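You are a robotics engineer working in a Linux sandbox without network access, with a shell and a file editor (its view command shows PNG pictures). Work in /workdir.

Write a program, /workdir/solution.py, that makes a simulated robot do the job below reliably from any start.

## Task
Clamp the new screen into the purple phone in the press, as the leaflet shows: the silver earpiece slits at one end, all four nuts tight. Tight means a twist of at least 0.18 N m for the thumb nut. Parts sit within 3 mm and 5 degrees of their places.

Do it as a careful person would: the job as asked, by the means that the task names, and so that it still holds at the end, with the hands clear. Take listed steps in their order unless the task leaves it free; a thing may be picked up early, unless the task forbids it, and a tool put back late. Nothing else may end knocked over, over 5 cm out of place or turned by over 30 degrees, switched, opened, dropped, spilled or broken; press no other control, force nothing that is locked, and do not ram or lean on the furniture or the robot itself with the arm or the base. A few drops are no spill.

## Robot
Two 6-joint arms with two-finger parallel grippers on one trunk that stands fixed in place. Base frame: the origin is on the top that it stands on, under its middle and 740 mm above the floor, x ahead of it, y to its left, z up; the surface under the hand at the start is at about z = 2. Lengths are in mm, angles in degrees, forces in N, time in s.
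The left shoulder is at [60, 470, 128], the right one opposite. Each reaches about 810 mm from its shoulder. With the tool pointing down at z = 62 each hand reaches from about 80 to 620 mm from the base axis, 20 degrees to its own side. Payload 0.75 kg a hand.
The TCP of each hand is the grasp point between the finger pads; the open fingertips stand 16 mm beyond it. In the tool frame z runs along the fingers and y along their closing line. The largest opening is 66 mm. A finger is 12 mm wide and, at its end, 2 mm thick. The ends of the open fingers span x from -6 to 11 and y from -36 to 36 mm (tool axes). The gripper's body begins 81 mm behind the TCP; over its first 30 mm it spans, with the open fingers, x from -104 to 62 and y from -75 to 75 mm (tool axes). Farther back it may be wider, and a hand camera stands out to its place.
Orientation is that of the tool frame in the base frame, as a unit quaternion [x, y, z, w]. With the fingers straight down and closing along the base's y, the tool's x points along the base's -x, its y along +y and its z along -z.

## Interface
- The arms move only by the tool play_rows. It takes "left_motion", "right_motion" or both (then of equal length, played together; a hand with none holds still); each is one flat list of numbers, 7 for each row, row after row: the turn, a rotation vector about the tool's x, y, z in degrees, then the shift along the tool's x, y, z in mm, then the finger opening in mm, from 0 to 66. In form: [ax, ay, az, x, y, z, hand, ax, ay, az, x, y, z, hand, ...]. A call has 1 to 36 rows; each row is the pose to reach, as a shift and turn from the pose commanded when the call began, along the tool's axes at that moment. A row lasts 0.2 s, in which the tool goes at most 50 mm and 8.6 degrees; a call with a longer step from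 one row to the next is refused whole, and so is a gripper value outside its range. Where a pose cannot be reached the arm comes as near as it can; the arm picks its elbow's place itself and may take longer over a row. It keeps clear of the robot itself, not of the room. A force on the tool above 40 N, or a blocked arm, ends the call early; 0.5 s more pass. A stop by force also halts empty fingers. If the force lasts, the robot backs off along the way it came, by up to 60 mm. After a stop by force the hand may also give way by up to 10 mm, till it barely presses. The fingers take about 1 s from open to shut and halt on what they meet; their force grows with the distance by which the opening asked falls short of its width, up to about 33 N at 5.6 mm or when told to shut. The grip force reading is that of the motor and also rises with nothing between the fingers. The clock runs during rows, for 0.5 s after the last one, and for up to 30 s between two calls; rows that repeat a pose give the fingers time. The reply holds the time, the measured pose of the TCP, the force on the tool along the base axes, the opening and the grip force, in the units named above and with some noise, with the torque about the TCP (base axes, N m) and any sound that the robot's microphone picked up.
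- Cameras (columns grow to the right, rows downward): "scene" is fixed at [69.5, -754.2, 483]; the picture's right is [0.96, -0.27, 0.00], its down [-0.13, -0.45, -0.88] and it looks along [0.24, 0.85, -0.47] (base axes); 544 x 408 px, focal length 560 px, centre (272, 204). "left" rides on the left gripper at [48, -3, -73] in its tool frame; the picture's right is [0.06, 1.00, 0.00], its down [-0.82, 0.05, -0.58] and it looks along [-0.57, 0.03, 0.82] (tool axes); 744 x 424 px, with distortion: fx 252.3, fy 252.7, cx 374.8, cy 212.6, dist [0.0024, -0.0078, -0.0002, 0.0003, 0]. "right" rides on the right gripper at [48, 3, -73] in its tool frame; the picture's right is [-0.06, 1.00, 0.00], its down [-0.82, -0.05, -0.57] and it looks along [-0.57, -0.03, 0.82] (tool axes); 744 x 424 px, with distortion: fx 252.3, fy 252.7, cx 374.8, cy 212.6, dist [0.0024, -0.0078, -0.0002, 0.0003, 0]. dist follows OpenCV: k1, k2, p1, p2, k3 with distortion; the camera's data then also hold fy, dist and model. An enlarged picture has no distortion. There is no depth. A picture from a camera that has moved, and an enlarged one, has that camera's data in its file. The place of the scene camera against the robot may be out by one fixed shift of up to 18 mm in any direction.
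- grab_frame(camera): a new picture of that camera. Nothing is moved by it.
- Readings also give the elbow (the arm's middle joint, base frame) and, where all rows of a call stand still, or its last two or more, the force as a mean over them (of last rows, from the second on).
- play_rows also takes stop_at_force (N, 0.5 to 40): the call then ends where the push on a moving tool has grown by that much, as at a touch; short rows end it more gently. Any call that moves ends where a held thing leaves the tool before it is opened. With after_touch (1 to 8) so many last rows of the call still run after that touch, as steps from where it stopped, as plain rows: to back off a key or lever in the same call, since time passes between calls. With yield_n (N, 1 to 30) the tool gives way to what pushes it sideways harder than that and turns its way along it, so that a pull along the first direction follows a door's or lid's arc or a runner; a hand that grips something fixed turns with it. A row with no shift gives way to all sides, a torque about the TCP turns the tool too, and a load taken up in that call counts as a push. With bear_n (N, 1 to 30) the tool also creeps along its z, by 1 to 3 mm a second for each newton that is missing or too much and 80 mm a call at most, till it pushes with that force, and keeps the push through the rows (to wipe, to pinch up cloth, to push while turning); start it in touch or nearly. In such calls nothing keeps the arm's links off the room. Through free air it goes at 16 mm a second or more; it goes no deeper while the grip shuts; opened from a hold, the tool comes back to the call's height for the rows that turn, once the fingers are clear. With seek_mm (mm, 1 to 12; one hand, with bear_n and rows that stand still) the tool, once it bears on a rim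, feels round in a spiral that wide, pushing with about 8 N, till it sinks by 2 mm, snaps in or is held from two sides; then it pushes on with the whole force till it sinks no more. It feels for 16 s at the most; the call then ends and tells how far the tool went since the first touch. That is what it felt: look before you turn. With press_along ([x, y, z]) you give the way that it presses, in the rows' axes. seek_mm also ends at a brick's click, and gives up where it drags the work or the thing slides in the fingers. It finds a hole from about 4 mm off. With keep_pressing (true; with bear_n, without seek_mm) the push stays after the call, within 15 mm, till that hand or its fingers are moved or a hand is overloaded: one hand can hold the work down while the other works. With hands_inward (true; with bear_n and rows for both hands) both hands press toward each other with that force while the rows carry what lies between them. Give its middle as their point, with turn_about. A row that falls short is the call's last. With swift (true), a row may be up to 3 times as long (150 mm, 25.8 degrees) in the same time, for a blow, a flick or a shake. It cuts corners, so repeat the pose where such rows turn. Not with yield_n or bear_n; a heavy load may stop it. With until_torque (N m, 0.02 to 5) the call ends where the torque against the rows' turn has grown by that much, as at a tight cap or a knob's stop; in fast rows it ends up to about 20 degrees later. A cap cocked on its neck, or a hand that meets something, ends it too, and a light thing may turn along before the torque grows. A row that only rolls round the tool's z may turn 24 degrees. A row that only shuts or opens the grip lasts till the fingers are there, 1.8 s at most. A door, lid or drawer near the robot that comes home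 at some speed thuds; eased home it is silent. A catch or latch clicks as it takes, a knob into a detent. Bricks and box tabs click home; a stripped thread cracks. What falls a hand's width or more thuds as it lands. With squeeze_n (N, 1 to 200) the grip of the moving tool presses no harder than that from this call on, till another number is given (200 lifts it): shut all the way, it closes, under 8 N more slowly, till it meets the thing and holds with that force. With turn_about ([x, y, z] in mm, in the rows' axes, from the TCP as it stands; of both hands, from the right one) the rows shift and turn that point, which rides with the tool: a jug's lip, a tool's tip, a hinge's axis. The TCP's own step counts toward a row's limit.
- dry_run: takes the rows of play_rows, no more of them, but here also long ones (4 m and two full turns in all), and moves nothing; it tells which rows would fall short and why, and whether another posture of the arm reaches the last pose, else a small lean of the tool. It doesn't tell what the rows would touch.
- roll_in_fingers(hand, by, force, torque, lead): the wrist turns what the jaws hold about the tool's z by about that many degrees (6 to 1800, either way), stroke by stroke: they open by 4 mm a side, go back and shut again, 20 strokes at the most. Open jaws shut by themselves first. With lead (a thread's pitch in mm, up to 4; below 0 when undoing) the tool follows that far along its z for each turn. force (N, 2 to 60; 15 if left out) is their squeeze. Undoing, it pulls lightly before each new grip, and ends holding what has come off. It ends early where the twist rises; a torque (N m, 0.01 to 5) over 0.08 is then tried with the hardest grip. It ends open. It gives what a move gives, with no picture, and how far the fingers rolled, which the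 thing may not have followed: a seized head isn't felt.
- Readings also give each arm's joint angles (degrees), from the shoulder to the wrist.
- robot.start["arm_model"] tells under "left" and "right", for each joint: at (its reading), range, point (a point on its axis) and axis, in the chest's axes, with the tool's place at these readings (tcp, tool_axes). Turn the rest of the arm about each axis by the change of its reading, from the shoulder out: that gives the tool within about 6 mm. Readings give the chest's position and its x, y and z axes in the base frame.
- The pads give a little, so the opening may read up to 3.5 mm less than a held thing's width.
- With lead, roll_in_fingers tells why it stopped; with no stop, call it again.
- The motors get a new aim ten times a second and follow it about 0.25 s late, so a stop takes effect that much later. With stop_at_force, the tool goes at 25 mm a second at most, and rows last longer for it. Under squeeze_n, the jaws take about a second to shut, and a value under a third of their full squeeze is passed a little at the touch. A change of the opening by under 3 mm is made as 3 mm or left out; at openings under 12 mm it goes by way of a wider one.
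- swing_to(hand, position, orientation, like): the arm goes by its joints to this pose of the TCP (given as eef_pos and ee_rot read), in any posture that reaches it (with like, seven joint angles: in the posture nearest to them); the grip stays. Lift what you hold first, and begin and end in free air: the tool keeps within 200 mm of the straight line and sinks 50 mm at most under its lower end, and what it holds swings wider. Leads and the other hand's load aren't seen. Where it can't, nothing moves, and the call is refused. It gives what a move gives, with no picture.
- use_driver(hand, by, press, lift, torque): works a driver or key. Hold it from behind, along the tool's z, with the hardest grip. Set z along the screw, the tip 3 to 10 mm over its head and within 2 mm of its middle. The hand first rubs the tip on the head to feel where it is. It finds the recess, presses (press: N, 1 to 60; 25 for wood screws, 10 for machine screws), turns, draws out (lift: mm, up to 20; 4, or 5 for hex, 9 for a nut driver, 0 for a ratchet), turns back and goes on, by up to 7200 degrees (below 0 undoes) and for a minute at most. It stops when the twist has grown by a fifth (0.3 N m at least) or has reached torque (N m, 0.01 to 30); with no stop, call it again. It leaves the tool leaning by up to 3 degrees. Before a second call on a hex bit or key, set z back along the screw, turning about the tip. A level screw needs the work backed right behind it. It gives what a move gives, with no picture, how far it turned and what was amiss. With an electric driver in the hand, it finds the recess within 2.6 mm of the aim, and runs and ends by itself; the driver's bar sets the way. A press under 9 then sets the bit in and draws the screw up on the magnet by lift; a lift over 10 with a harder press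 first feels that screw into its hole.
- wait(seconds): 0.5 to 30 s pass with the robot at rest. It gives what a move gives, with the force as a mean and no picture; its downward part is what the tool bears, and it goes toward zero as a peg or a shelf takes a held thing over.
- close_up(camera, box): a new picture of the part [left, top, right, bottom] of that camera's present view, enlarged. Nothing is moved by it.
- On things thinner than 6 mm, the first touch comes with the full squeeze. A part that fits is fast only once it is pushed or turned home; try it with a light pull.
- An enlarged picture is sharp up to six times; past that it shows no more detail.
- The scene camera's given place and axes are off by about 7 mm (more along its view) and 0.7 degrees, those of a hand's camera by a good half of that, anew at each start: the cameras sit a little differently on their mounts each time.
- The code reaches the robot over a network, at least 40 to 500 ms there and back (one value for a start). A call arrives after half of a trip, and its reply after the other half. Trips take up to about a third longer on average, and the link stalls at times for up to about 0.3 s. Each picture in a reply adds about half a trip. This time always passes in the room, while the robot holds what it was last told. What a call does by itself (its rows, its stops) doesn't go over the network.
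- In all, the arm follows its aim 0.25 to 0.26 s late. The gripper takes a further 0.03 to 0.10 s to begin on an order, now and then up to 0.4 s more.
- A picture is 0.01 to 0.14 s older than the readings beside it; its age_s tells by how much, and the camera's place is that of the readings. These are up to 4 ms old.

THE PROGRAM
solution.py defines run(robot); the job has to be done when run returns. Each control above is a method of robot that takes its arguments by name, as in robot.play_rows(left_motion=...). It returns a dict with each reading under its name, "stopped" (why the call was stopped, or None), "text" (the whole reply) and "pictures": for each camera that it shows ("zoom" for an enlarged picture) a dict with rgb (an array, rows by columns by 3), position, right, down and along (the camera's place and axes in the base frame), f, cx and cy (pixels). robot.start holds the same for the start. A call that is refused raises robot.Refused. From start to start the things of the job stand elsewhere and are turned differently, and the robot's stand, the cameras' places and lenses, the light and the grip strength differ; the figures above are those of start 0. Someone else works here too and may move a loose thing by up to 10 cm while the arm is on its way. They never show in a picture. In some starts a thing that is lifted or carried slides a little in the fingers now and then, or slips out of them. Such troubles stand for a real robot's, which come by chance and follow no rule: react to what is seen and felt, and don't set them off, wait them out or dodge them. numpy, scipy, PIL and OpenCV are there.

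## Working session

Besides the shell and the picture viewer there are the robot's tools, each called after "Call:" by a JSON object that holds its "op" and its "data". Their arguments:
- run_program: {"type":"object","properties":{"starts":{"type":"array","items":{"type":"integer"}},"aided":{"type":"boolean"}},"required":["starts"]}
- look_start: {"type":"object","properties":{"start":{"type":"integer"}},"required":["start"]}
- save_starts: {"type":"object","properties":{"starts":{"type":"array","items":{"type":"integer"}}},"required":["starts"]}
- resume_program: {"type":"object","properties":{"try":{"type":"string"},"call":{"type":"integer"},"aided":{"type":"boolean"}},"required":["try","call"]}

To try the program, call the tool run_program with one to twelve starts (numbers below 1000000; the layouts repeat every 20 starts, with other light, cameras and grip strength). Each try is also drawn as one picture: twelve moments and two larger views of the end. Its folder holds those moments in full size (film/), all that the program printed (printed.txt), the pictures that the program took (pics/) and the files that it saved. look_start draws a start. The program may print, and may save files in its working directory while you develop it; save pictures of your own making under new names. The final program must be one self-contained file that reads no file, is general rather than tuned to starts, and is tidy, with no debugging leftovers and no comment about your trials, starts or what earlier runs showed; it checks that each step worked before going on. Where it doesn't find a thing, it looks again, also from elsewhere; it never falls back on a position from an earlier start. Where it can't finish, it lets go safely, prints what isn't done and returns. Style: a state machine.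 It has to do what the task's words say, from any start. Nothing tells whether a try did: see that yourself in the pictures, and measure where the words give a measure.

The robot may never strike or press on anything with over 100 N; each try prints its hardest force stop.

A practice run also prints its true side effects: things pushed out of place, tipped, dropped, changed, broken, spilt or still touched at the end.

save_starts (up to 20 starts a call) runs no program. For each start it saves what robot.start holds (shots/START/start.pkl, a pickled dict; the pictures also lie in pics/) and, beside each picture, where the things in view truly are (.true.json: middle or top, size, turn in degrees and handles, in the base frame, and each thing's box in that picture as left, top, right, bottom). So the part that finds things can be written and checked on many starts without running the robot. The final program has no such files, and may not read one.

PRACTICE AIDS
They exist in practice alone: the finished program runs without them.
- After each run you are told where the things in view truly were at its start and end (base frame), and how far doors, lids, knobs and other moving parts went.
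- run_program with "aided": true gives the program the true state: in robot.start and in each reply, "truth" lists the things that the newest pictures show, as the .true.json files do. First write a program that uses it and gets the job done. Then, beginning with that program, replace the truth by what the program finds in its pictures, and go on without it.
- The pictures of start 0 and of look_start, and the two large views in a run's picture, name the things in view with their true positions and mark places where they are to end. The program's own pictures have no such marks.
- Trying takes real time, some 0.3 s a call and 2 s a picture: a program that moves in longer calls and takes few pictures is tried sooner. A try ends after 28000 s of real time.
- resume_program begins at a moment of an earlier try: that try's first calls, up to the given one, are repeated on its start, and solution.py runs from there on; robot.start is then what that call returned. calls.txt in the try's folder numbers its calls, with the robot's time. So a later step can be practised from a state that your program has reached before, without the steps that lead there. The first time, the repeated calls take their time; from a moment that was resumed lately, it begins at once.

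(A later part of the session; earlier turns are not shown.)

```bash
cd /workdir; cat src/f_bench.py
```

```text
# ---------------------------------------------------------------------------------------------
# The bench: what stands where, and which poses of the hands are free
# ---------------------------------------------------------------------------------------------

# The work station, from the table top under the middle of the press.
MAT_LOW, MAT_HIGH, MAT_COLOUR = np.array([-89, -310]), np.array([221, 310]), np.array([160, 150, 127])
LEAFLET = np.array([(238, -212, 0), (238, 222, 0), (391, 222, 275), (391, -212, 275)], float)
BOTTLES = (((63, -392), 24, 100), ((7, -452), 20, 70), ((-27, -395), 20, 50))
SIDE_WALL, RISER_TOP = 590.0, 9.0

TRAVEL_HEIGHT = 115.0


def column(centre, radii, heights, lean=0.0):
    """Points on a round column, which may lean toward x by so many mm for each mm of its height."""
    rings = [np.c_[polygon(np.interp(z, heights, radii), 32, centre), np.full(32, z)] + (lean * z, 0, 0)
             for z in np.arange(heights[0], heights[-1] + 1, 10)]
    return np.concatenate(rings)


def hand_boxes(gap):
    """Boxes (low, high) round one half of a hand, in x, distance from the middle and height over the tips."""
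    levels = (0, 5, 10, 16, 24, 34, 46, 70, 97)
    boxes = [((min(-6, -1 - 0.364 * top), gap / 2 - 3, bottom),
              (max(11, 9.2 + 0.183 * top), gap / 2 + 2.5 + 0.474 * top * (1.35 if top > 50 else 1), top))
             for bottom, top in zip(levels, levels[1:])]
    boxes += [((20, 0, 65), (78, 35, 135)), ((-108, 0, 97), (62, 75, 140)), ((-60, 0, 140), (60, 60, 250))]
    return np.array(boxes, float).transpose(1, 0, 2)


def clearance(hand, gap, points):
    """How near the hand comes to the points that are higher than its fingertips."""
    lower_tip = hand[2, 3] - abs(hand[2, 1]) * gap / 2
    points = points[(points[:, 2] > lower_tip + 1) & (np.abs(points[:, :2] - hand[:2, 3]) < 190).all(1)]
    local = apply(inverse(hand), points) * (1, 1, -1)
    local[:, 1] = np.abs(local[:, 1])
    low, high = hand_boxes(gap)
    outside = np.maximum(low - local[:, None], local[:, None] - high).clip(0)
    return np.sqrt((outside ** 2).sum(2).min(initial=1e4))


class Bench:
    """The press, the parts found so far and the furniture round them."""

    def __init__(self, arms, press):
        self.arms, self.parts, self.risers, self.mishaps = arms, [], [], []
        self.disturbed = False
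        self.set_station(press)

    def set_station(self, press):
        self.press, self.origin = press, press[:3, 3] * (1, 1, 0)

    def nearer_arm(self, spot):
        return min(self.arms, key=lambda arm: np.linalg.norm(arm.shoulder[:2] - spot[:2]))

    def loose(self, kind):
        return [part for part in self.parts if part.kind is kind and part.place is None]

    def open_places(self, kind):
        taken = [part.place for part in self.parts if part.kind is kind]
        return [place for place in range(len(kind.places)) if place not in taken]

    def place_for(self, kind, place):
        """Where a part belongs in the press's frame; the screen follows the phone as that lies."""
        if kind is SCREEN:
            phone = next(part for part in self.parts if part.kind is PHONE)
            return phone.frame @ inverse(PHONE.places[0]) @ kind.places[place]
        return kind.places[place]

    def place_near(self, part):
        """The open place at which a loose part lies more or less, or None."""
        for place in self.open_places(part.kind):
            if part.kind.misplacement(part.frame, self.press @ self.place_for(part.kind, place))[0] < 10:
                return place
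        return None

    def missing(self, *kinds):
        return any(len(self.loose(kind)) < len(self.open_places(kind)) for kind in kinds)

    # Room for the hands

    def obstacles(self, without=None):
        across, up = np.meshgrid(np.linspace(0, 1, 44), np.linspace(0, 1, 30))
        leaflet = LEAFLET[0] + np.outer(across, LEAFLET[1] - LEAFLET[0]) + np.outer(up, LEAFLET[3] - LEAFLET[0])
        face = list(itertools.product(range(-60, 61, 8), range(-96, 97, 8), (0,)))
        points = [leaflet + self.origin, apply(self.press, PRESS.points), apply(self.press, face)]
        points += [column((0, 0), (48, 48), (0, 50)), column((28, 0), (40, 44, 44), (60, 120, 400), lean=-0.5)]
        points += [column(centre, (radius, radius), (0, top)) + self.origin for centre, radius, top in BOTTLES]
        points += [column(arm.shoulder[:2], (110, 110, 78, 78), (0, 15, 80, 200)) for arm in self.arms]
        points += [apply(part.frame_in(self.press), part.kind.shape.points) for part in self.parts if part is not without]
        return np.concatenate(points + self.risers)

    def allows(self, arm, hand):
        """Whether the arm reaches the pose with its elbow clear of the side wall."""
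        q = arm.joints_for(hand)
        corner = arm.shoulder + rz(q[0]) @ ry(q[1]) @ (0, 0, UPPER_ARM[2])
        return arm.reaches(hand) and corner[1] + 55 < self.origin[1] + SIDE_WALL

    def nearest_allowed(self, arm, hand):
        """The pose itself, or else the nearest one on the line to the shoulder that is allowed."""
        outward = unit((hand[:3, 3] - arm.shoulder) * (1, 1, 0))
        for shift in (0, -4, -8, -15, 15, -25, 30, -40, 60, -60, 90, -90, 120, -130):
            if self.allows(arm, flat(*(shift * outward)) @ hand):
                return flat(*(shift * outward)) @ hand
        raise Setback(f'the {arm.name} arm has no way over a place')

    def travel(self, arm, hand, carry=None):
        """Takes the hand up, over everything on the bench, and down to a pose."""
        obstacles = self.obstacles(without=carry and carry.part)
        for height in (160, 220, 290) if carry and carry.part.fallen else (TRAVEL_HEIGHT, 160, 220, 290):
            ends = [self.nearest_allowed(arm, raised(end, max(height - end[2, 3], 0))) for end in (arm.hand, hand)]
            first, last = (arm.joints_for(end) for end in ends)
            way = np.linspace(first, last, 3 + int(np.abs(last - first).max() / 6))
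            if all(self.allows(arm, step) and clearance(step, WIDEST, obstacles) > 10 for step in map(arm.hand_at, way[1:-1])):
                break
        if carry:
            way = self.low_way(carry, way, obstacles, (arm.hand[2, 3], hand[2, 3]))
        first, last = arm.hand_at(way[0]), arm.hand_at(way[-1])
        arm.follow(arm.straight(arm.hand, first, 25) + list(way[1:]) + arm.straight(last, hand, 25))

    def low_way(self, carry, way, obstacles, end_heights):
        """A way in short steps on which a part is carried no higher than it has to be."""
        arm, stride = carry.arm, 20.0
        points = carry.part.kind.shape.points
        load = apply(inverse(carry.grip), np.r_[points, points * (1, 1, 0)])
        tallest = 2 + max(kind.height for kind in LEAFLET_ORDER if self.open_places(kind))
        length = np.linalg.norm(np.diff([arm.hand_at(q)[:3, 3] for q in way], axis=0), axis=1).sum()
        hands = [arm.hand_at(q) for q in np.linspace(way[0], way[-1], max(len(way), 2 + int(length / stride)))]
        heights = []
        for hand in hands:
            underside = apply(hand, load)
            near = cKDTree(underside[:, :2]).query(obstacles[:, :2], distance_upper_bound=30)[0] < 30
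            drop = underside[:, 2].min() - obstacles[near, 2].max(initial=tallest) - 10
            while drop > 0 and not (self.allows(arm, raised(hand, -drop))
                                    and clearance(raised(hand, -drop), WIDEST, obstacles) > 10):
                drop -= 10
            heights.append(hand[2, 3] - max(drop, 0))
        heights[0], heights[-1] = np.maximum((heights[0], heights[-1]), end_heights)
        steps = np.arange(len(hands))
        heights = (np.array(heights) - stride * np.abs(steps[:, None] - steps)).max(1)
        return [arm.joints_for(raised(hand, min(height - hand[2, 3], 0))) for hand, height in zip(hands, heights)]

    def resting_pose(self, arm):
        return hand_down(arm.shoulder + (300, 0, 110), 0)

    def park(self, arm):
        if np.linalg.norm(gap_between(arm.hand, self.resting_pose(arm))[3:]) > 50:
            self.travel(arm, self.resting_pose(arm))

    def take_over(self, arm):
        """Gets the other arm out of this one's way."""
        for other in self.arms:
            if other is not arm:
                self.park(other)

    # Looking

    def solids(self, without=None, margin=0.0):
        """The solids of the parts, which hide other things."""
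        return [solid for part in self.parts if part is not without
                for solid in part.kind.shape.solids_at(part.frame_in(self.press), margin)]

    def balance(self, arm, shots):
        """Sets a camera's colours so that the mat looks as it should."""
        spots = np.array([(x, y, 2) for x in range(MAT_LOW[0] + 9, MAT_HIGH[0], 12)
                          for y in range(MAT_LOW[1] + 9, MAT_HIGH[1], 12) if abs(x) > 80 or abs(y) > 115]) + self.origin
        colours = np.concatenate([shot.colours(shot.pixels(spots))[shot.shows(spots)] for shot in shots])
        arm.gain = arm.gain * MAT_COLOUR / np.median(colours, 0)

    def spots(self, shot, sign):
        """The middles of the patches in a shot that have a part's colour and size."""
        test, height, least, most = sign
        grain, half, middle = 1.5, 280, self.origin + (66, 0, height)
        view, known = shot.from_above(middle, half, grain)
        y, x = (np.indices(known.shape) - half) * grain + middle[1::-1, None, None]
        known &= np.hypot(x - shot.eye[0], y - shot.eye[1]) < 1.3 * shot.eye[2]
        known &= (np.abs(x - middle[0]) < 270) & (y > middle[1] - 385) & (np.hypot(x, y) > 70)
        for arm in self.arms:
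            known &= np.hypot(x - arm.shoulder[0], y - arm.shoulder[1]) > 112
        known = known.astype(np.uint8)
        covers = [LEAFLET + self.origin] + [apply(self.press, PRESS.points[PRESS.group != 'bolt'])] * (test is dark)
        covers += [apply(part.frame_in(self.press), part.kind.shape.points)
                   for part in self.parts if part.place is not None and part.kind.sign == sign]
        for cover in covers:
            cells = (shot.on_level(shot.pixels(cover), height)[:, :2] - middle[:2]) / grain + half
            cv2.fillConvexPoly(known, cv2.convexHull(cells.clip(-2e4, 2e4).astype(np.int32)), 0)
        brush = cv2.getStructuringElement(cv2.MORPH_ELLIPSE, (1 + 2 * int(0.2 * np.sqrt(least) / grain),) * 2)
        patches = cv2.morphologyEx(test(view) & known, cv2.MORPH_OPEN, brush)
        _, _, sizes, centres = cv2.connectedComponentsWithStats(patches)
        return [middle + (*(centre - half) * grain, 0) for size, centre in zip(sizes[1:, 4], centres[1:])
                if least < size * grain ** 2 < most]

    def go_over(self, spot, turn):
        """Takes the nearer arm to a view of a spot, looking outward but for the given turn. Returns that arm."""
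        arm = self.nearer_arm(spot)
        away = spot[:2] - arm.shoulder[:2]
        hand = hand_down((*spot[:2], 230), np.degrees(np.arctan2(away[1], away[0])) + turn) @ flat(x=40)
        self.take_over(arm)
        arm.opening = 14
        self.travel(arm, self.nearest_allowed(arm, hand))
        return arm

    def look_over(self, spot, turn):
        """Adds the missing parts that are seen from over a spot."""
        arm = self.go_over(spot, turn)
        overview = arm.shoot()
        for kinds in ((BASE_PAD,), (TOP_PAD,), (PHONE,), (SCREEN,), (PLATE,), (STOP, NUT), (SPACER,)):
            for patch in self.spots(overview, kinds[0].sign):
                known = [part for part in self.parts if part.kind in kinds or not self.disturbed]
                if self.missing(*kinds) and not any(part.covers(patch, self.press, 4) for part in known):
                    self.identify(arm, kinds, patch, 8 + 0.3 * kinds[0].shape.radius)

    def identify(self, arm, kinds, spot, radius):
        """Looks closely round a spot, and adds the part that lies there if it is of one of the kinds.

        Once things have been disturbed, a part may also lie or lean on the press or on another part;
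        a slab is then looked at from two sides.
        """
        reach = kinds[0].shape.radius * (1 + 0.2 * self.disturbed) + radius
        box = spot + reach * np.array(list(itertools.product((-1, 1), (-1, 1), (0,))))
        twice = self.disturbed and kinds[0] in SLABS
        shots = [self.go_over(spot, turn).shoot(box) for turn in (0, 90)] if twice else [arm.shoot(box)]
        for shot in shots:
            shot.solids = PRESS.solids_at(self.press)
        by_press = (np.abs(apply(inverse(self.press), spot)[:2]) < np.array([65, 100]) + reach).all()
        levels = range(3, 74 if by_press else 14, 10) if self.disturbed else (3,)
        found = []
        for shot, kind, level in itertools.product(shots, kinds, levels):
            for rotation in (np.eye(3), *kind.falls * self.disturbed):
                below = shot.on_level(shot.pixels(spot), level + kind.height)[0] - kind.height * UP
                guess = kind.resting(rotation, below)
                fit = locate(shot, kind, guess, radius, 180)
                likely = abs(tilt_of(fit.frame) - tilt_of(guess)) < 25 and -9 < fit.frame[2, 3] - guess[2, 3] < 13
                if twice:
                    fit = locate_leaning(shots, kind, fit.frame)
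                    likely = fit.quality > 0.7 and tilt_of(fit.frame) < 95 and -6 < fit.frame[2, 3] < 85
                points = apply(fit.frame, kind.shape.points)
                known = any(part.kind is kind and part.covers(points.mean(0), self.press, -3) for part in self.parts)
                if shot.shows(points[kind.shape.group != 'under']).mean() > 0.75 and not known and likely and fit.quality > 0.62:
                    found.append((fit.merit, kind, fit.frame))
        if found:
            self.add(*max(found, key=lambda entry: entry[0])[1:])

    def add(self, kind, frame):
        """Takes note of a part that is still wanted, and of the riser that it lies on."""
        if self.missing(kind) or not self.disturbed:
            self.parts.append(Part(kind, frame))
        if kind in (BASE_PAD, SCREEN) and 5 < frame[2, 3] < 14 and not self.disturbed:
            riser = [(x, y, 0) for x in range(-60, 61, 6) for y in range(-24, 25, 6)]
            self.risers.append(apply(flat(*frame[:2, 3], RISER_TOP, yaw_of(frame)), riser))
```

```bash
cd /workdir; cat src/g_plan.py
```

```text
# ---------------------------------------------------------------------------------------------
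# Choosing the next move
# ---------------------------------------------------------------------------------------------

FINGER_ROOM, PINCH_GAP, PINCH_DEPTH = 12.0, 28.0, 16.0

# How far the hand may lean, and the ways in which it may be held to set a fallen part down.
MOST_LEAN = 38.0
LEANS = np.linspace(-MOST_LEAN, MOST_LEAN, 9)
LEANING_HANDS = [hand_down(5 * UP, 0, lean) for lean in LEANS]
ROLLED_HANDS = [hand_down(35 * UP, 0) @ pose(rx(roll), (0, 0, 0)) for roll in (MOST_LEAN, -MOST_LEAN)]


class Carry:
    """One trip of a part: with which arm and grip, and to which place of the press or spot of the table.

    grip is the hand's pose in the part's frame; goal is the part's pose in the press's frame.
    With a shift, the part is not lifted but dragged that far.
    """

    def __init__(self, cost, arm=None, part=None, grip=None, goal=None, place=None, shift=None):
        self.cost, self.arm, self.part, self.grip, self.goal, self.place = cost, arm, part, grip, goal, place
        self.shift, self.tries = shift, 0

    @property
    def pinches(self):
        """Whether the fingers take a slab by its faces rather than by its edges."""
        return self.part.kind in SLABS and self.shift is None and abs(self.grip[2, 1]) > 0.9

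    @property
    def width(self):
        return self.part.kind.height if self.pinches else self.part.kind.width

    @property
    def gap(self):
        """The fingers' opening on their way to the part and back."""
        return PINCH_GAP if self.pinches else min(self.width + FINGER_ROOM, WIDEST)

    def fills(self, opening):
        """Whether shut fingers with this opening can have the part between them."""
        return max(self.width - 5.5, 0.4) < opening < self.width + 2.2

    def lost(self, opening):
        """Whether shut fingers with this opening surely hold the part no longer."""
        return opening < max(self.width - 12, 0.4)


def easiest(*carries):
    return min(carries, key=lambda carry: carry.cost, default=Carry(np.inf))


class Planner:
    """Finds the easiest trip for one part, by way of a free spot where one grip will not do."""

    def __init__(self, bench, part):
        self.bench, self.part, self.kind = bench, part, part.kind
        self.obstacles, self.strains = bench.obstacles(without=part), {}
        self.low = self.obstacles[self.obstacles[:, 2] < 80]

    def strain(self, arm, hand, rise, gap=WIDEST):
        """How awkward it is to take the pose from so much higher; infinite where it cannot be done."""
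        key = (arm.name, rise, gap, *np.round(hand[:3], 2).flat)
        if key not in self.strains:
            self.strains[key] = np.inf
            if tilt_of(hand) > 179 - MOST_LEAN and self.bench.allows(arm, raised(hand, rise)) and self.bench.allows(arm, hand):
                room = clearance(hand, min(self.kind.width + FINGER_ROOM, gap), self.obstacles)
                q = arm.joints_for(raised(hand, rise))
                mishaps = sum(np.linalg.norm(gap_between(hand, other) * (2, 2, 1, 1, 1, 0.3)) < 20
                              for other in self.bench.mishaps)
                if room > 0.5 and q[2] > 26:
                    self.strains[key] = (1.5 * max(5 - room, 0) + 0.3 * max(55 - q[2], 0) + 0.3 * max(q[2] - 140, 0)
                                         + 0.4 * max(abs(q[5]) - 150, 0) + 0.005 * abs(q[5]) + 2 * mishaps ** 2)
        return self.strains[key]

    def carry(self, start, goals):
        """The easiest trip from a pose to one of the goals, each given as (place or None, pose in the press)."""
        best, press = Carry(np.inf), self.bench.press
        for arm, (grip, oddness) in itertools.product(self.bench.arms, self.kind.grips):
            taking = oddness + self.strain(arm, start @ grip, 15)
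            for (place, goal), turn in itertools.product(goals, range(0, 360, self.kind.period)):
                if taking >= best.cost:
                    break
                hand = press @ goal @ flat(yaw=turn) @ grip
                looking_away = (hand[:2, 0] @ (press[:2, 3] - hand[:2, 3])) / 50 * (place is not None)
                cost = taking + self.strain(arm, hand, self.kind.entry + 8) + 2 + looking_away
                if cost < best.cost:
                    best = Carry(cost, arm, self.part, grip, goal @ flat(yaw=turn), place)
        return best

    def free_spots(self):
        """Spots that may take the part, each with a cost if it is tight or on the mat's edge; the best come first."""
        size, origin, spots = self.kind.shape.radius, self.bench.origin, []
        for spot in itertools.product(range(-180, 200, 20), range(-280, 281, 20)):
            inside = min(*(spot - MAT_LOW), *(MAT_HIGH - spot))
            on_press = (np.abs(spot) < (75, 110)).all()
            on_part = any(part.covers(origin + (*spot, 0), self.bench.press, 0) for part in self.bench.parts)
            room = np.linalg.norm(self.low[:, :2] - origin[:2] - spot, axis=1).min()
            if room > min(size + 14, 48) and not on_press and not on_part and origin[0] + spot[0] > 70:
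                spots.append((origin + (*spot, 2.0 * (inside > 0)), 3 * (room < size + 14) + 5 * (abs(inside) < size + 3)))
        return sorted(spots, key=lambda entry: (entry[1], max(np.linalg.norm(entry[0] - arm.shoulder) for arm in self.bench.arms)))

    def has_room(self, frame):
        """Whether the part can lie flat at a pose, with room for the fingers beside it."""
        return self.kind.shape.radius < 34 or not self.kind.spans(levelled(frame), self.low, np.array([8, 18])).any()

    def places(self):
        return [(place, self.bench.place_for(self.kind, place)) for place in self.bench.open_places(self.kind)]

    def by_way_of_table(self):
        best, tried = Carry(np.inf), 0
        for (spot, extra), yaw in itertools.product(self.free_spots(), range(0, self.kind.period, 30)):
            frame = self.kind.turned(flat(*(spot - self.kind.shape.middle * (1, 1, 0))), yaw)
            first = self.carry(self.part.stance, [(None, inverse(self.bench.press) @ frame)] * self.has_room(frame))
            if first.cost + extra < best.cost:
                first.cost += extra + self.carry(frame, self.places()).cost
                best = easiest(best, first)
            tried += np.isfinite(best.cost)
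            if tried > 60:
                break
        return best

    def drag(self, shift, top=None):
        """The easiest way to drag the part by a shift, with the fingertips on its middle or on the given point."""
        start, best = self.part.stance, Carry(np.inf)
        top = apply(start, self.kind.shape.middle) if top is None else top
        for arm, yaw in itertools.product(self.bench.arms, range(0, 360, 45)):
            hand = hand_down(top, yaw_of(start) + yaw) @ flat(x=-TIP_ASIDE)
            cost = sum(self.strain(arm, flat(*step) @ hand, 15, 0) for step in (0 * shift, shift))
            best = easiest(best, Carry(cost, arm, self.part, inverse(start) @ hand, shift=shift))
        return best

    def by_toppling(self):
        """The drag that tips a fallen part over toward its underside."""
        points = apply(self.part.frame, self.kind.shape.points)
        return self.drag(-18 * unit(self.part.frame[:2, 2]), points[points[:, 2] > points[:, 2].max() - 2].mean(0))

    def by_dragging(self):
        """The easiest drag that gets the part away from what hinders the fingers."""
        start, best = self.part.stance, Carry(np.inf)
        heights = apply(inverse(start), self.obstacles)[:, 2]
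        beside = self.obstacles[(heights > 2) & (heights < 40) & ~self.kind.spans(start, self.obstacles)]
        for bearing in range(0, 360, 30):
            for distance in (10, 20, 35, 50):
                shift = rz(bearing)[:2, 0] * distance
                if self.kind.spans(flat(*shift) @ start, beside).any():
                    break
                drag, moved = self.drag(shift), flat(*shift) @ start
                taking = min(oddness + self.strain(arm, moved @ grip, 15)
                             for arm in self.bench.arms for grip, oddness in self.kind.grips)
                drag.cost += distance / 10 + min(self.carry(moved, self.places()).cost, taking + 15)
                best = easiest(best, drag)
        return best

    def grips_of_round(self):
        """Grips across a round part that lies on its side or upside down."""
        start, shape = self.part.frame, self.kind.shape
        centre = apply(start, shape.middle - 5 * UP)
        bearing = np.degrees(np.arctan2(start[1, 2], start[0, 2]))
        depth = min(centre[2] - apply(start, shape.points)[:, 2].min() - 4.5, 4.5)
        return [inverse(start) @ hand_down(centre, bearing + yaw, lean) @ flat(-TIP_ASIDE, 0, depth)
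                for yaw in range(0, 360, 30 if tilt_of(start) > 165 else 180) for lean in LEANS]

    def grips_of_leaning(self):
        """Grips across a leaning slab. The hand follows its roll only so far, hinged on its lower edge."""
        slope = self.part.frame[2, 1]
        roll, edge = np.degrees(np.arcsin(slope)), flat(y=-np.sign(slope) * self.kind.width / 2)
        lags = {max(abs(roll) - most, lag) for most in (32, 20) for lag in (0, min(abs(roll), 4))}
        hinges = [edge @ pose(rx(-np.sign(roll) * lag), (0, 1.5 * slope, 0)) @ inverse(edge) for lag in lags]
        return [hinge @ hand_down((x, 0, self.kind.tips), yaw, lean) @ flat(x=-3)
                for hinge in hinges for x in range(-50, 51, 5) for yaw in (0, 180) for lean in range(-60, 61, 15)]

    def grips_of_steep(self):
        """Pinches on the faces of a steep slab, at its upper edge. The hand stands a little steeper than the slab."""
        start = self.part.frame
        slope = rz(np.degrees(np.arctan2(start[1, 2], start[0, 2]))) @ ry(np.clip(tilt_of(start) - 82, -MOST_LEAN, 0))
        upper = np.sign(start[2, 1]) * (self.kind.width / 2 - PINCH_DEPTH)
        spots = apply(start, [(x, upper, self.kind.height / 2) for x in range(-50, 51, 5)])
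        return [inverse(start) @ pose(slope, spot) @ hand_down(0 * UP, yaw) @ flat(x=-3) for spot in spots for yaw in (90, -90)]

    def grips_of_fallen(self):
        if self.kind not in SLABS:
            return self.grips_of_round()
        roll = np.degrees(np.arcsin(abs(self.part.frame[2, 1])))
        return (self.grips_of_leaning() if roll < 44 else []) + (self.grips_of_steep() if roll > 34 else [])

    def by_rolling(self):
        """The trip to a free spot that turns a fallen part farthest back toward upright, by the lean of the hand."""
        best, start = Carry(np.inf), self.part.frame
        landings = [(spot, heading, extra + np.linalg.norm(spot - start[:3, 3]) / 100) for spot, extra in self.free_spots()
                    for heading in range(0, 360, 45) if self.has_room(flat(*spot, heading))]
        landings = sorted(landings[::1 + 2 * (len(landings) // 600)], key=lambda landing: landing[2])
        for arm, grip in itertools.product(self.bench.arms, self.grips_of_fallen()):
            trip, hand = Carry(0, arm, self.part, grip), start @ grip
            attitude = min(ROLLED_HANDS if trip.pinches else LEANING_HANDS, key=lambda end: tilt_of(end @ inverse(grip)))
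            end = attitude @ inverse(grip)
            taking = self.strain(arm, hand, 30, trip.gap) - hand[2, 0] + 0.05 * abs(grip[0, 3]) + 0.2 * tilt_of(end)
            taking += self.strain(arm, hand, 30, 0) if trip.pinches else 20 * abs(hand[2, 1])
            for spot, heading, extra in landings:
                if taking + extra >= best.cost:
                    break
                cost = taking + extra + self.strain(arm, flat(*spot, heading) @ attitude, 30)
                if cost < best.cost:
                    rotation = rz(heading) @ end[:3, :3]
                    goal = self.kind.resting(rotation, spot + self.kind.width / 4 * rotation[:, 2] * (1, 1, 0))
                    if np.isfinite(self.strain(arm, goal @ grip, 30)):
                        best = Carry(cost, arm, self.part, grip, inverse(self.bench.press) @ goal)
        return best


def next_carry(bench, kind):
    """The easiest trip that brings some part of a kind nearer to its place, or None. Fallen parts go first."""
    fallen = [Planner(bench, part) for part in bench.loose(kind) if part.fallen]
    upright = [Planner(bench, part) for part in bench.loose(kind) if not part.fallen]
    best, planners = easiest(*map(Planner.by_rolling, fallen)), fallen
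    detours = [(Planner.by_dragging, 24), (Planner.by_toppling, 30)]
    if upright and np.isinf(best.cost):
        trips = [[planner.carry(planner.part.stance, [place]) for place in planner.places()] for planner in upright]
        pairs = linear_sum_assignment([[min(trip.cost, 100) for trip in row] for row in trips])
        best = easiest(*(trips[row][column] for row, column in zip(*pairs)))
        planners, detours = upright, [(Planner.by_way_of_table, 4), (Planner.by_dragging, 16)]
        detours += [(Planner.by_rolling, 12)] * (kind in SLABS)
    for (way_round, extra), planner in itertools.product(detours, planners):
        if best.cost > extra + 8:
            detour = way_round(planner)
            detour.cost += extra
            best = easiest(best, detour)
    return best if np.isfinite(best.cost) else None
```

```bash
cd /workdir; sed -n 1,260p src/h_job.py
```

```text
# ---------------------------------------------------------------------------------------------
# The job
# ---------------------------------------------------------------------------------------------

MOST_SETBACKS, MOST_SEARCHES, MOST_TRIES, MOST_STROKES, MOST_ROUNDS = 40, 3, 3, 12, 12

# Views of the press for an arm's calibration: bearing from the shoulder's side, distance, height.
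PRESS_VIEWS = ((0, 150, 260), (0, 215, 140), (55, 150, 150), (125, 70, 150), (0, 60, 125), (-55, 140, 150), (-125, 70, 190))
SURVEY_SPOTS = ((-20, 240), (150, 240), (160, 60), (160, -90), (150, -230), (-20, -230), (-90, 0))

# Limits to a part's misplacement: what is aimed at, and what the task allows.
WELL_PLACED, PLACED = (2.2, 2.2, 3.0, 3.0), (3.0, 3.0, 5.0, 5.0)

CROSSWISE, NUT_GAP, WOUND_BACK, WOUND_UP = (0, 2, 1, 3), 38.0, -150.0, 165.0
# Twists in N m: where running down ends, what counts as tight with a margin, and what is aimed at.
SNUG_TWIST, TIGHT_TWIST, FULL_TWIST = 0.12, 0.22, 0.25


class Job:
    """The state machine. Each state is a method that returns the next one, or None at the end."""

    def __init__(self, robot):
        self.robot = robot
        self.arms = [Arm(robot, 'left'), Arm(robot, 'right')]
        self.bench = Bench(self.arms, flat(250, 60, PRESS_TOP))
        self.calibrated, self.setbacks, self.searches = False, 0, 0
        self.carry, self.holding, self.target, self.source = None, False, None, None
        self.strokes, self.run_down_nuts, self.idle_twists = 0, set(), []
        self.rounds, self.tight_rounds = 0, np.zeros(len(BOLTS), int)

    def run(self, state=None):
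        state = state or self.prepare
        while state:
            try:
                state = state()
            except (Setback, self.robot.Refused) as trouble:
                print(f'Setback in {state.__name__}: {trouble}')
                self.setbacks += 1
                state = self.recover if self.setbacks < MOST_SETBACKS + 5 else None
        self.report()

    @property
    def at_hand(self):
        """The arm at work, the part that it deals with and that part's kind."""
        return self.carry.arm, self.carry.part, self.carry.part.kind

    # Getting to know the bench

    def prepare(self):
        for arm in self.arms:
            arm.errors = np.zeros(len(ERROR_SPREAD))
            arm.follow(np.linspace(arm.q, arm.joints_for(self.bench.resting_pose(arm)), 12)[1:])
        for arm in self.arms:
            for opening in (40, 60, 24, 50):
                arm.set_fingers(opening)
                if arm.find_fingers():
                    break
            else:
                raise Setback(f'the {arm.name} camera does not show the fingers')
        return self.measure_arms

    def measure_arms(self):
        """Looks at the press from all round with each arm, and learns the arms' errors from that."""
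        bench, sightings = self.bench, []
        for arm in self.arms:
            bench.take_over(arm)
            arm.opening, overviews, found = WIDEST, [], 0
            for bearing, distance, height in PRESS_VIEWS:
                self.view_press(arm, bearing, distance, height if found else 260)
                sighting = self.sight_press(arm, *((30, 4, 12) if found else (60 if sightings else 160, 12, 24)))
                if sighting:
                    sightings.append(sighting)
                    found += 1
                    bench.set_station(calibrate(self.arms, sightings, bench.press))
                if height > 180:
                    overviews.append(arm.shoot())
            if found < 5:
                raise Setback(f'the {arm.name} camera has not seen the press often enough')
            bench.balance(arm, overviews)
        self.calibrated = True
        return self.survey

    def view_press(self, arm, bearing, distance, height):
        """Goes to a view of the press; less far round it, or else nearer, where the arm has no reach or room."""
        centre = self.bench.origin
        lean = np.clip(np.degrees(np.arctan2(distance + 40, height + 70)) - 20, -15, 25)
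        for share in (1, 0.85, 0.7, 0.55):
            toward = np.degrees(np.arctan2(*(centre - arm.shoulder)[1::-1])) + share * bearing * arm.side
            hand = hand_down(centre + rz(toward) @ (-distance * (1 if bearing else share), 0, height), toward, lean)
            if arm.reaches(hand) and clearance(hand, WIDEST, self.bench.obstacles()) > 10:
                break
        self.bench.travel(arm, self.bench.nearest_allowed(arm, hand))

    def sight_press(self, arm, radius, turn, rise):
        """A sighting of the press for the calibration, or None."""
        corners = list(itertools.product((-70 - radius, 70 + radius), (-100 - radius, 100 + radius), (0,)))
        shot = arm.shoot(apply(self.bench.press, corners))
        fit = search_press(shot, self.bench.press, radius, turn, rise,
                           lambda fit: fit.quality > 0.75 and fit.count > 70 and fit.share('line') > 0.5)
        if fit is None:
            return None
        doubt = np.linalg.inv(fit.information + 1e-6 * np.eye(6)) + np.diag([0.04] * 3 + [0.2] * 3) ** 2
        return arm, arm.q, inverse(shot.camera) @ fit.frame, np.linalg.cholesky(np.linalg.inv(doubt)).T

    def survey(self):
        """Looks over the bench until all parts are known, each time from other sides."""
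        for spot in SURVEY_SPOTS:
            if self.bench.missing(*LEAFLET_ORDER):
                self.bench.look_over(self.bench.origin + (*spot, 0), (0, 70, -70)[self.searches % 3])
        self.searches += 1
        return self.choose

    def seek(self):
        """Forgets the part at hand, whose pose is no longer known, and looks for it round where it was."""
        bench, (_, part, kind) = self.bench, self.at_hand
        print(f'Looking for the {kind.name} again.')
        spot = apply(part.frame_in(bench.press), kind.shape.middle)
        spot[2] = min(spot[2], 40)
        bench.parts.remove(part)
        self.carry, self.setbacks, self.searches = None, self.setbacks + 1, 0
        for turn in (0, 90):
            if bench.missing(kind):
                bench.look_over(spot, turn)
            if bench.missing(kind):
                bench.identify(bench.nearer_arm(spot), (kind,), spot, 10 + 0.6 * kind.shape.radius)
        return self.choose

    # One trip of a part

    def choose(self):
        """Picks the next thing to do, in the leaflet's order."""
        kind = next((kind for kind in LEAFLET_ORDER if self.bench.open_places(kind)), None)
        self.carry = None
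        if self.setbacks >= MOST_SETBACKS:
            return self.finish
        if kind is None:
            return self.run_down
        wanted = (kind,) if self.bench.disturbed else LEAFLET_ORDER
        if self.bench.missing(*wanted) and self.searches < MOST_SEARCHES:
            return self.survey
        self.carry, self.bench.disturbed = next_carry(self.bench, kind), True
        if self.carry is None:
            return self.finish
        return self.straddle if self.carry.pinches else self.approach

    def straddle(self):
        """Brings the open fingers over the upper edge of a steep slab, which the camera then sees edge on."""
        arm = self.carry.arm
        self.bench.take_over(arm)
        arm.opening = self.carry.gap
        self.bench.travel(arm, self.bench.nearest_allowed(arm, self.taking_pose(PINCH_DEPTH + 25)))
        arm.hover(self.taking_pose(PINCH_DEPTH + 8), 1.5, tries=3)
        return self.grasp

    def approach(self):
        arm, part, kind = self.at_hand
        planned, over_top = part.frame, kind.height - kind.tips + 5 * part.fallen
        self.bench.take_over(arm)
        arm.opening = self.carry.gap
        self.bench.travel(arm, self.bench.nearest_allowed(arm, self.taking_pose(over_top + 35)))
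        if not self.see_part(14, 12):
            return self.seek
        if not part.inspected and self.bench.place_near(part) is not None:
            return self.inspect
        if (kind.misplacement(part.frame, planned) > (8, 9, 9, 8)).any():
            self.setbacks += 1
            return self.choose
        if self.carry.shift is not None:
            return self.drag
        arm.move(self.taking_pose(over_top + 9))
        if not self.see_part(4, 3):
            return self.seek
        arm.hover(self.taking_pose(over_top + 2), 1.0, tries=4)
        return self.grasp

    def see_part(self, radius, turn):
        """Finds the part anew within radius and turn of where it lay. Returns whether it is there."""
        arm, part, kind = self.at_hand
        shot = arm.shoot(kind.box(part.frame, radius + 4))
        shot.solids = PRESS.solids_at(self.bench.press) + self.bench.solids(without=part)
        fit = locate(shot, kind, part.frame, radius, turn)
        if fit.quality > 0.5:
            part.frame = fit.frame
        return fit.quality > 0.5

    def taking_pose(self, height=0.0):
        """The hand's pose for the grip, or so high over it. In the press, the tips stay over what the part sinks into."""
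        _, part, kind = self.at_hand
        hand = part.stance @ self.carry.grip
        if kind.floor and self.bench.place_near(part) is not None:
            hand = raised(hand, max(PRESS_TOP + kind.places[0][2, 3] + kind.floor + 0.6 - hand[2, 3], 0))
        return withdrawn(hand, height)

    def drag(self):
        """Slides the part with the shut fingertips pressed on its top."""
        arm, part, kind = self.at_hand
        touch = part.stance @ self.carry.grip
        self.bench.take_over(arm)
        self.bench.travel(arm, raised(touch, 12))
        arm.set_fingers(0)
        arm.hover(raised(touch, 4), 1.5, tries=2)
        arm.rub(touch, self.carry.shift)
        self.bench.mishaps += [touch] * part.fallen
        arm.move(raised(arm.hand, 15), pace=5)
        arm.set_fingers(kind.width + 8)
        part.frame, part.inspected = flat(*self.carry.shift) @ part.frame, False
        self.setbacks += 1
        return self.inspect

    def grasp(self):
        """Takes the part and lifts it. Fingers that something beside it holds up are narrowed, and sink again."""
        arm, part, kind = self.at_hand
        within = np.clip(0.3 * (kind.height - kind.tips), 0.65, 1.5)
        over = arm.lower(self.taking_pose(), within)
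        if part.fallen or over > 2.5:
            arm.set_fingers(max(self.carry.width + 3, 16))
            over = arm.lower(self.taking_pose(), within)
        if over > 2.5 + 2 * part.fallen:
            raise Setback(f'the fingers did not get down beside the {kind.name}')
        part.inspected = False
        arm.set_fingers(0, squeeze_n=kind.squeeze)
        if not self.carry.fills(arm.width):
            raise Setback(f'the fingers did not close on the {kind.name}')
        self.holding, self.source = True, part.stance
        planned = part.stance @ self.carry.grip
        self.carry.grip = inverse(part.stance) @ raised(planned, arm.hand[2, 3] - planned[2, 3])
        rise = 20 if self.bench.place_near(part) is None else kind.entry + 8
        arm.move(self.bench.nearest_allowed(arm, raised(arm.hand, rise)), pace=6)
        if self.carry.lost(arm.width):
            raise Setback(f'the {kind.name} did not come along')
        return self.bring

    def bring(self):
        arm, _, kind = self.at_hand
        self.target = self.bench.press @ self.carry.goal @ self.carry.grip
        over = raised(self.target, 14 + kind.entry * (self.carry.place is not None))
        if kind in (SPACER, NUT) and self.carry.place is not None:
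            over = flat(*-16 * unit(over[:2, 0])) @ over
        self.bench.travel(arm, self.bench.nearest_allowed(arm, over), self.carry)
        return self.put_down if self.carry.place is None else self.align

    def put_down(self):
        """Sets the part on a spot outside the press."""
        self.carry.arm.hover(raised(self.target, 5), 2.0, tries=2)
        self.carry.arm.sink(raised(self.target, -1.5), pace=2)
        return self.release

    def align(self):
        """Brings the part right over its place, by what the camera shows of it and of the press."""
        arm, _, kind = self.at_hand
        on_bolt = kind in (SPACER, NUT)
        for first, within in ((True, 1.0), (False, 0.5)):
            held = self.see_grip(0 if first else 1.5)
            if first or not on_bolt:
                press = self.see_press(arm.shoot(gap=kind.width), held)
            if first and on_bolt:
                press = self.see_bolt(held)
            self.target = press @ self.carry.goal @ self.carry.grip
            if np.linalg.norm(gap_between(self.target, arm.hand)[3:5]) > 30:
                raise Setback('the press has moved')
```

```bash
cd /workdir; sed -n 261,500p src/h_job.py; cat build.py
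```

```text
            arm.hover(raised(self.target, kind.entry + 2.5), within)
        return self.insert

    def see_grip(self, least):
        """Finds how the part lies in the fingers, where it may have slid or swung. Returns its pose.

        A change of less than `least` mm is put down to the picture.
        """
        arm, _, kind = self.at_hand
        known, fits = arm.hand @ inverse(self.carry.grip), []
        looks = kind.squashed(arm.width + 0.8) if kind is TOP_PAD else kind
        for radius, swings, slides in ((5, (0,), (0,)), (15, (0, 8, -8, 16, -16), (0, 4, 8))):
            if not any(fit.quality > 0.65 for fit in fits):
                shot = arm.shoot(kind.box(known, radius + 1), gap=kind.width)
                fits += [locate(shot, looks, arm.hand @ pose(ry(swing), slide * UP) @ inverse(self.carry.grip),
                                radius, 0, (2, 2, 2, 2, 2, 2)) for swing in swings for slide in slides]
        best = max(fits, key=lambda fit: fit.quality)
        if best.quality < 0.5:
            raise Setback(f'the {kind.name} is not seen in the fingers')
        seen = best.frame @ flat(yaw=-yaw_of(inverse(known) @ best.frame) * (kind in (SPACER, NUT)))
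        if np.abs(gap_between(seen, known) * (0.5, 0.5, 0.5, 1, 1, 1)).max() > least:
            self.carry.grip = inverse(seen) @ arm.hand
        return arm.hand @ inverse(self.carry.grip)

    def see_bolt(self, held):
        """The press's pose, shifted so that the bolt for the part at hand stands where a close look shows it."""
        arm, _, kind = self.at_hand
        bolt = self.bench.press @ flat(*BOLTS[self.carry.place])
        shot = arm.shoot(apply(bolt, BOLT.points), gap=kind.width)
        shot.solids = kind.shape.solids_at(held, 0.5)
        fit = Fit([shot], BOLT, match(shot, BOLT, [bolt], 6, 0.25)[0][1], (0.01, 0.01, 0.01, 2, 2, 0.05), reaches=(4, 2))
        return flat(*(fit.frame - bolt)[:2, 3] * (fit.quality > 0.55 and fit.count > 20)) @ self.bench.press

    def see_press(self, shot, frame):
        """The press's pose as a shot shows it, behind the part at hand in the given pose."""
        bench, (_, part, kind) = self.bench, self.at_hand
        shot.solids = bench.solids(without=part, margin=1) + kind.shape.solids_at(frame, 1.5)
        fit = locate_press(shot, bench.press)
        if fit.quality < 0.5:
            shot.solids = kind.shape.solids_at(frame, 1.5)
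            fit = search_press(shot, bench.press, 110, 20, 0, lambda fit: fit.share('top') > 0.75
                               and fit.spread.max() < 0.8 and abs(fit.frame[2, 3] - PRESS_TOP) < 2.5)
        if fit is None:
            raise Setback('the press is not seen where it stood')
        bench.press = flat(*fit.frame[:2, 3], PRESS_TOP, yaw_of(fit.frame))
        return fit.frame

    def insert(self):
        """Lowers the part into what guides it and then home, with a wiggle where it catches."""
        arm, _, kind = self.at_hand
        home = max(kind.floor - self.carry.grip[2, 3], 0)
        for height in [kind.entry - 3.5] * (kind.entry > 5) + [home]:
            level = raised(self.target, height)
            arm.sink(raised(level, -1.5), pace=2)
            for sizes in ((1.5, 2), (2.5, 4), None):
                if arm.hand[2, 3] - level[2, 3] < (1.0 if height > home else min(0.55 * kind.entry, 2.5)):
                    break
                if sizes is None or kind is SCREEN:
                    raise Setback(f'the {kind.name} does not go in')
                arm.wiggle(*sizes)
        side, _, _, turn = kind.misplacement(*(hand @ inverse(self.carry.grip) for hand in (arm.hand, self.target)))
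        if kind is SCREEN and self.carry.tries < MOST_TRIES and side + 0.7 * turn > 0.7:
            self.carry.tries += 1
            arm.move(raised(arm.hand, 8), pace=4)
            return self.align
        return self.release

    def release(self):
        arm, part, kind = self.at_hand
        arm.set_fingers(kind.width + 8)
        rolled, self.holding, part.frame = part.fallen, False, arm.hand @ inverse(self.carry.grip)
        if rolled:
            arm.move(withdrawn(arm.hand, 30), pace=6)
        return self.seek if rolled else self.inspect

    def inspect(self):
        """Looks at how the part lies. It counts as placed where it sits well; else it is taken again."""
        bench, (arm, part, kind) = self.bench, self.at_hand
        height = max(part.frame[2, 3] + kind.height + 15, 77)
        arm.move(bench.nearest_allowed(arm, raised(arm.hand, height - arm.hand[2, 3])), pace=8)
        if kind in SLABS:
            arm.move(bench.nearest_allowed(arm, arm.hand @ flat(x=15)))
        if not (self.see_part(6, 6) or self.see_part(16, 18)):
            return self.seek
        place = bench.place_near(part)
        if place is not None:
            seen = inverse(self.see_press(arm.shoot(), part.frame)) @ part.frame
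            goal = bench.place_for(kind, place)
            misplacement = kind.misplacement(seen, goal)
            well, shift = self.see_seat(goal) if kind is SCREEN else ((misplacement < WELL_PLACED).all(), None)
            if well or part.tries >= (2 + 5 * (kind is SCREEN)) and (misplacement < PLACED).all():
                part.place, part.frame, self.searches = place, flat(*seen[:2, 3], goal[2, 3], yaw_of(seen)), 0
                return self.choose
            print(f'The {kind.name} does not sit well.')
            part.tries += 1
            nudge = Planner(bench, part).drag(shift) if kind is SCREEN and part.tries % 5 else Carry(np.inf)
            if np.isfinite(nudge.cost) and self.setbacks < MOST_SETBACKS:
                self.carry = nudge
                return self.drag
        part.inspected = True
        self.setbacks += self.carry.place is not None
        return self.choose

    def see_seat(self, goal):
        phone = self.bench.press @ goal @ inverse(SCREEN.places[0]) @ PHONE.places[0]
        return screen_seat(self.carry.arm.shoot(PHONE.box(phone, 5)), phone)

    # The nuts

    def run_down(self):
        """Gives the next nut one stroke, until each is just on its spacer."""
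        place = next((place for place in CROSSWISE if place not in self.run_down_nuts), None)
        if place is None:
            return self.tighten
        if self.strokes >= MOST_STROKES:
            return self.finish
        height = self.reach_nut(place)
        if height is None:
            return self.seek
        arm, wanted, turned, snug = self.carry.arm, 360 * (height - 0.1) / PITCH, 0, False
        if wanted > 45:
            start = self.grip_nut(NUT.squeeze)
            snug = arm.roll(min(wanted, WOUND_UP - start), dip=0.7, until_torque=SNUG_TWIST)
            turned = arm.q[5] - start
            self.idle_twists += [arm.twist] * (not snug)
            self.let_go_nut()
        self.strokes += 1
        if turned > wanted - 110 or snug and height - PITCH * turned / 360 < 2.5:
            self.run_down_nuts.add(place)
            self.strokes = 0
        return self.run_down

    def tighten(self):
        """One crosswise round over the nuts. They are done when all are tight in two rounds running."""
        self.rounds += 1
        for place in CROSSWISE:
            if self.reach_nut(place) is None:
                return self.seek
            self.tight_rounds[place] = (self.tight_rounds[place] + 1) * (self.twist_nut() > TIGHT_TWIST)
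        return self.finish if self.tight_rounds.min() >= 2 or self.rounds >= MOST_ROUNDS else self.tighten

    def twist_nut(self):
        """Turns the nut in small steps, a quarter turn at most. Returns the most twist that it stood."""
        arm, most = self.carry.arm, 0
        self.grip_nut(200)
        centre, friction = arm.hand[:2, 3], np.median(self.idle_twists or [arm.twist + SNUG_TWIST])
        for _ in range(9):
            arm.roll(10, pace=6)
            twist = arm.twist - friction
            most = max(most, twist)
            slipping = most > TIGHT_TWIST and twist < most - 0.06 or np.linalg.norm(arm.hand[:2, 3] - centre) > 3
            if most > FULL_TWIST or slipping:
                break
        self.let_go_nut()
        return most

    def reach_nut(self, place):
        """Brings the open fingers round a nut. Returns how far it is over its seat, or None if it is gone."""
        bench, arm = self.bench, self.bench.nearer_arm(self.bench.press[:3, 3])
        nut = next(part for part in bench.parts if part.kind is NUT and part.place == place)
        self.carry, guess = Carry(0, arm, nut), nut.frame_in(bench.press)
        if np.linalg.norm(arm.hand[:3, 3] - guess[:3, 3]) > 14:
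            bench.take_over(arm)
            arm.opening = NUT_GAP
            bench.travel(arm, raised(self.turning_pose(guess), 30))
        for radius in (4, 22):
            fit = locate(arm.shoot(NUT.box(guess, radius + 4)), NUT, guess, radius, 15, (2, 2, 3, 3, 3, 4))
            height = fit.frame[2, 3] - PRESS_TOP - NUT_SEAT
            if fit.quality > 0.55 and height > -5:
                bench.press = flat(*(fit.frame[:2, 3] - guess[:2, 3])) @ bench.press
                nut.frame = flat(*nut.frame[:2, 3], NUT_SEAT + height)
                arm.hover(self.turning_pose(fit.frame), 1.0, tries=3)
                return height
        self.run_down_nuts.discard(place)
        return None

    def turning_pose(self, nut):
        """The hand's pose round a nut: deep, square to its flats, and with the wrist wound back."""
        hands = [hand_down(nut[:3, 3] - 6.5 * UP, yaw_of(nut) + yaw) for yaw in range(0, 360, NUT.period)]
        return min(hands, key=lambda hand: abs(self.carry.arm.joints_for(hand)[5] - WOUND_BACK))

    def grip_nut(self, squeeze):
        """Shuts the fingers on the nut. Returns the wrist's angle."""
        arm = self.carry.arm
        arm.set_fingers(0, squeeze_n=squeeze)
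        if not self.carry.fills(arm.width):
            raise Setback('the fingers have no hold on the thumb nut')
        return arm.q[5]

    def let_go_nut(self):
        """Opens the fingers and winds the wrist back."""
        arm = self.carry.arm
        arm.set_fingers(NUT_GAP)
        back = NUT.period * round((arm.q[5] - WOUND_BACK) / NUT.period)
        if back and arm.roll(-back):
            raise Setback('the open fingers met something while winding back')

    # Setbacks, and the end

    def recover(self):
        """Lifts the hand clear. A part that it still holds is brought anew, or at last put back."""
        if not self.calibrated:
            return self.prepare if self.setbacks < MOST_TRIES else self.finish
        if self.carry is None:
            return self.choose
        bench, carry, (arm, part, _) = self.bench, self.carry, self.at_hand
        bench.mishaps.append(arm.hand)
        if self.holding:
            arm.set_fingers(0)
        dropped = self.holding and carry.lost(arm.width)
        if dropped:
            self.holding, part.frame = False, levelled(arm.hand @ inverse(carry.grip))
        if not self.holding:
            arm.set_fingers(carry.gap)
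        if arm.hand[2, 3] < TRAVEL_HEIGHT - 10:
            arm.move(bench.nearest_allowed(arm, withdrawn(arm.hand, 20)), pace=6)
        if not self.holding:
            return self.seek if dropped or part.fallen else self.choose
        carry.tries += 1
        if carry.tries > MOST_TRIES or self.setbacks >= MOST_SETBACKS:
            carry.goal, carry.place = inverse(bench.press) @ self.source, None
        return self.bring

    def finish(self):
        self.carry = None
        for arm in self.arms:
            self.bench.park(arm)

    def report(self):
        undone = [f'{len(self.bench.open_places(kind))} x {kind.name} to place'
                  for kind in LEAFLET_ORDER if self.bench.open_places(kind)]
        slack = (self.tight_rounds == 0).sum()
        undone += [f'{slack} x {NUT.name} to tighten'] if slack else []
        print('Not done: ' + ', '.join(undone) + '.' if undone else 'Done: the screen is clamped and all four nuts are tight.')


def run(robot):
    Job(robot).run()
"""build.py [final] | [resume RUN CALL STATE] [set 'python code'] [exp file]"""
import sys, glob, pickle, base64, zlib
src = '\n\n'.join(open(f).read().rstrip('\n') + '\n' for f in sorted(glob.glob('/workdir/src/*.py')))
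a = sys.argv[1:]
if a[:1] != ['final']:
    settings = ''
    while a:
        if a[0] == 'resume':
            d = glob.glob(f'/workdir/runs/{a[1]}*')[0]; cps = pickle.load(open(d + '/dev.pkl', 'rb'))['cps']
            key = next(k for k in cps if k[0] == int(a[2]) and (k[1] == a[3] or not any(j == (int(a[2]), a[3]) for j in cps)))
            log = pickle.load(open(d + '/dev.pkl', 'rb'))['log']; last = [r for c, n, kw, r in log if c <= key[0] and 'left_eef_pos' in r][-1]
            settings += f'RESUME.append(({key[0]}, {a[3]!r}, {base64.b64encode(zlib.compress(cps[key]))!r}, {last["left_eef_pos"] + last["right_eef_pos"] + [last["t"]]!r}))\n'; print(d, key); a = a[4:]
        elif a[0] == 'set': settings += a[1] + '\n'; a = a[2:]
        elif a[0] == 'exp': settings += open(a[1]).read() + '\n'; a = a[2:]
    src += open('/workdir/dev/wrap.py').read().replace('#SETTINGS', settings)
compile(src, 'solution.py', 'exec'); open('/workdir/solution.py', 'w').write(src); print(len(src.splitlines()), 'lines')
```

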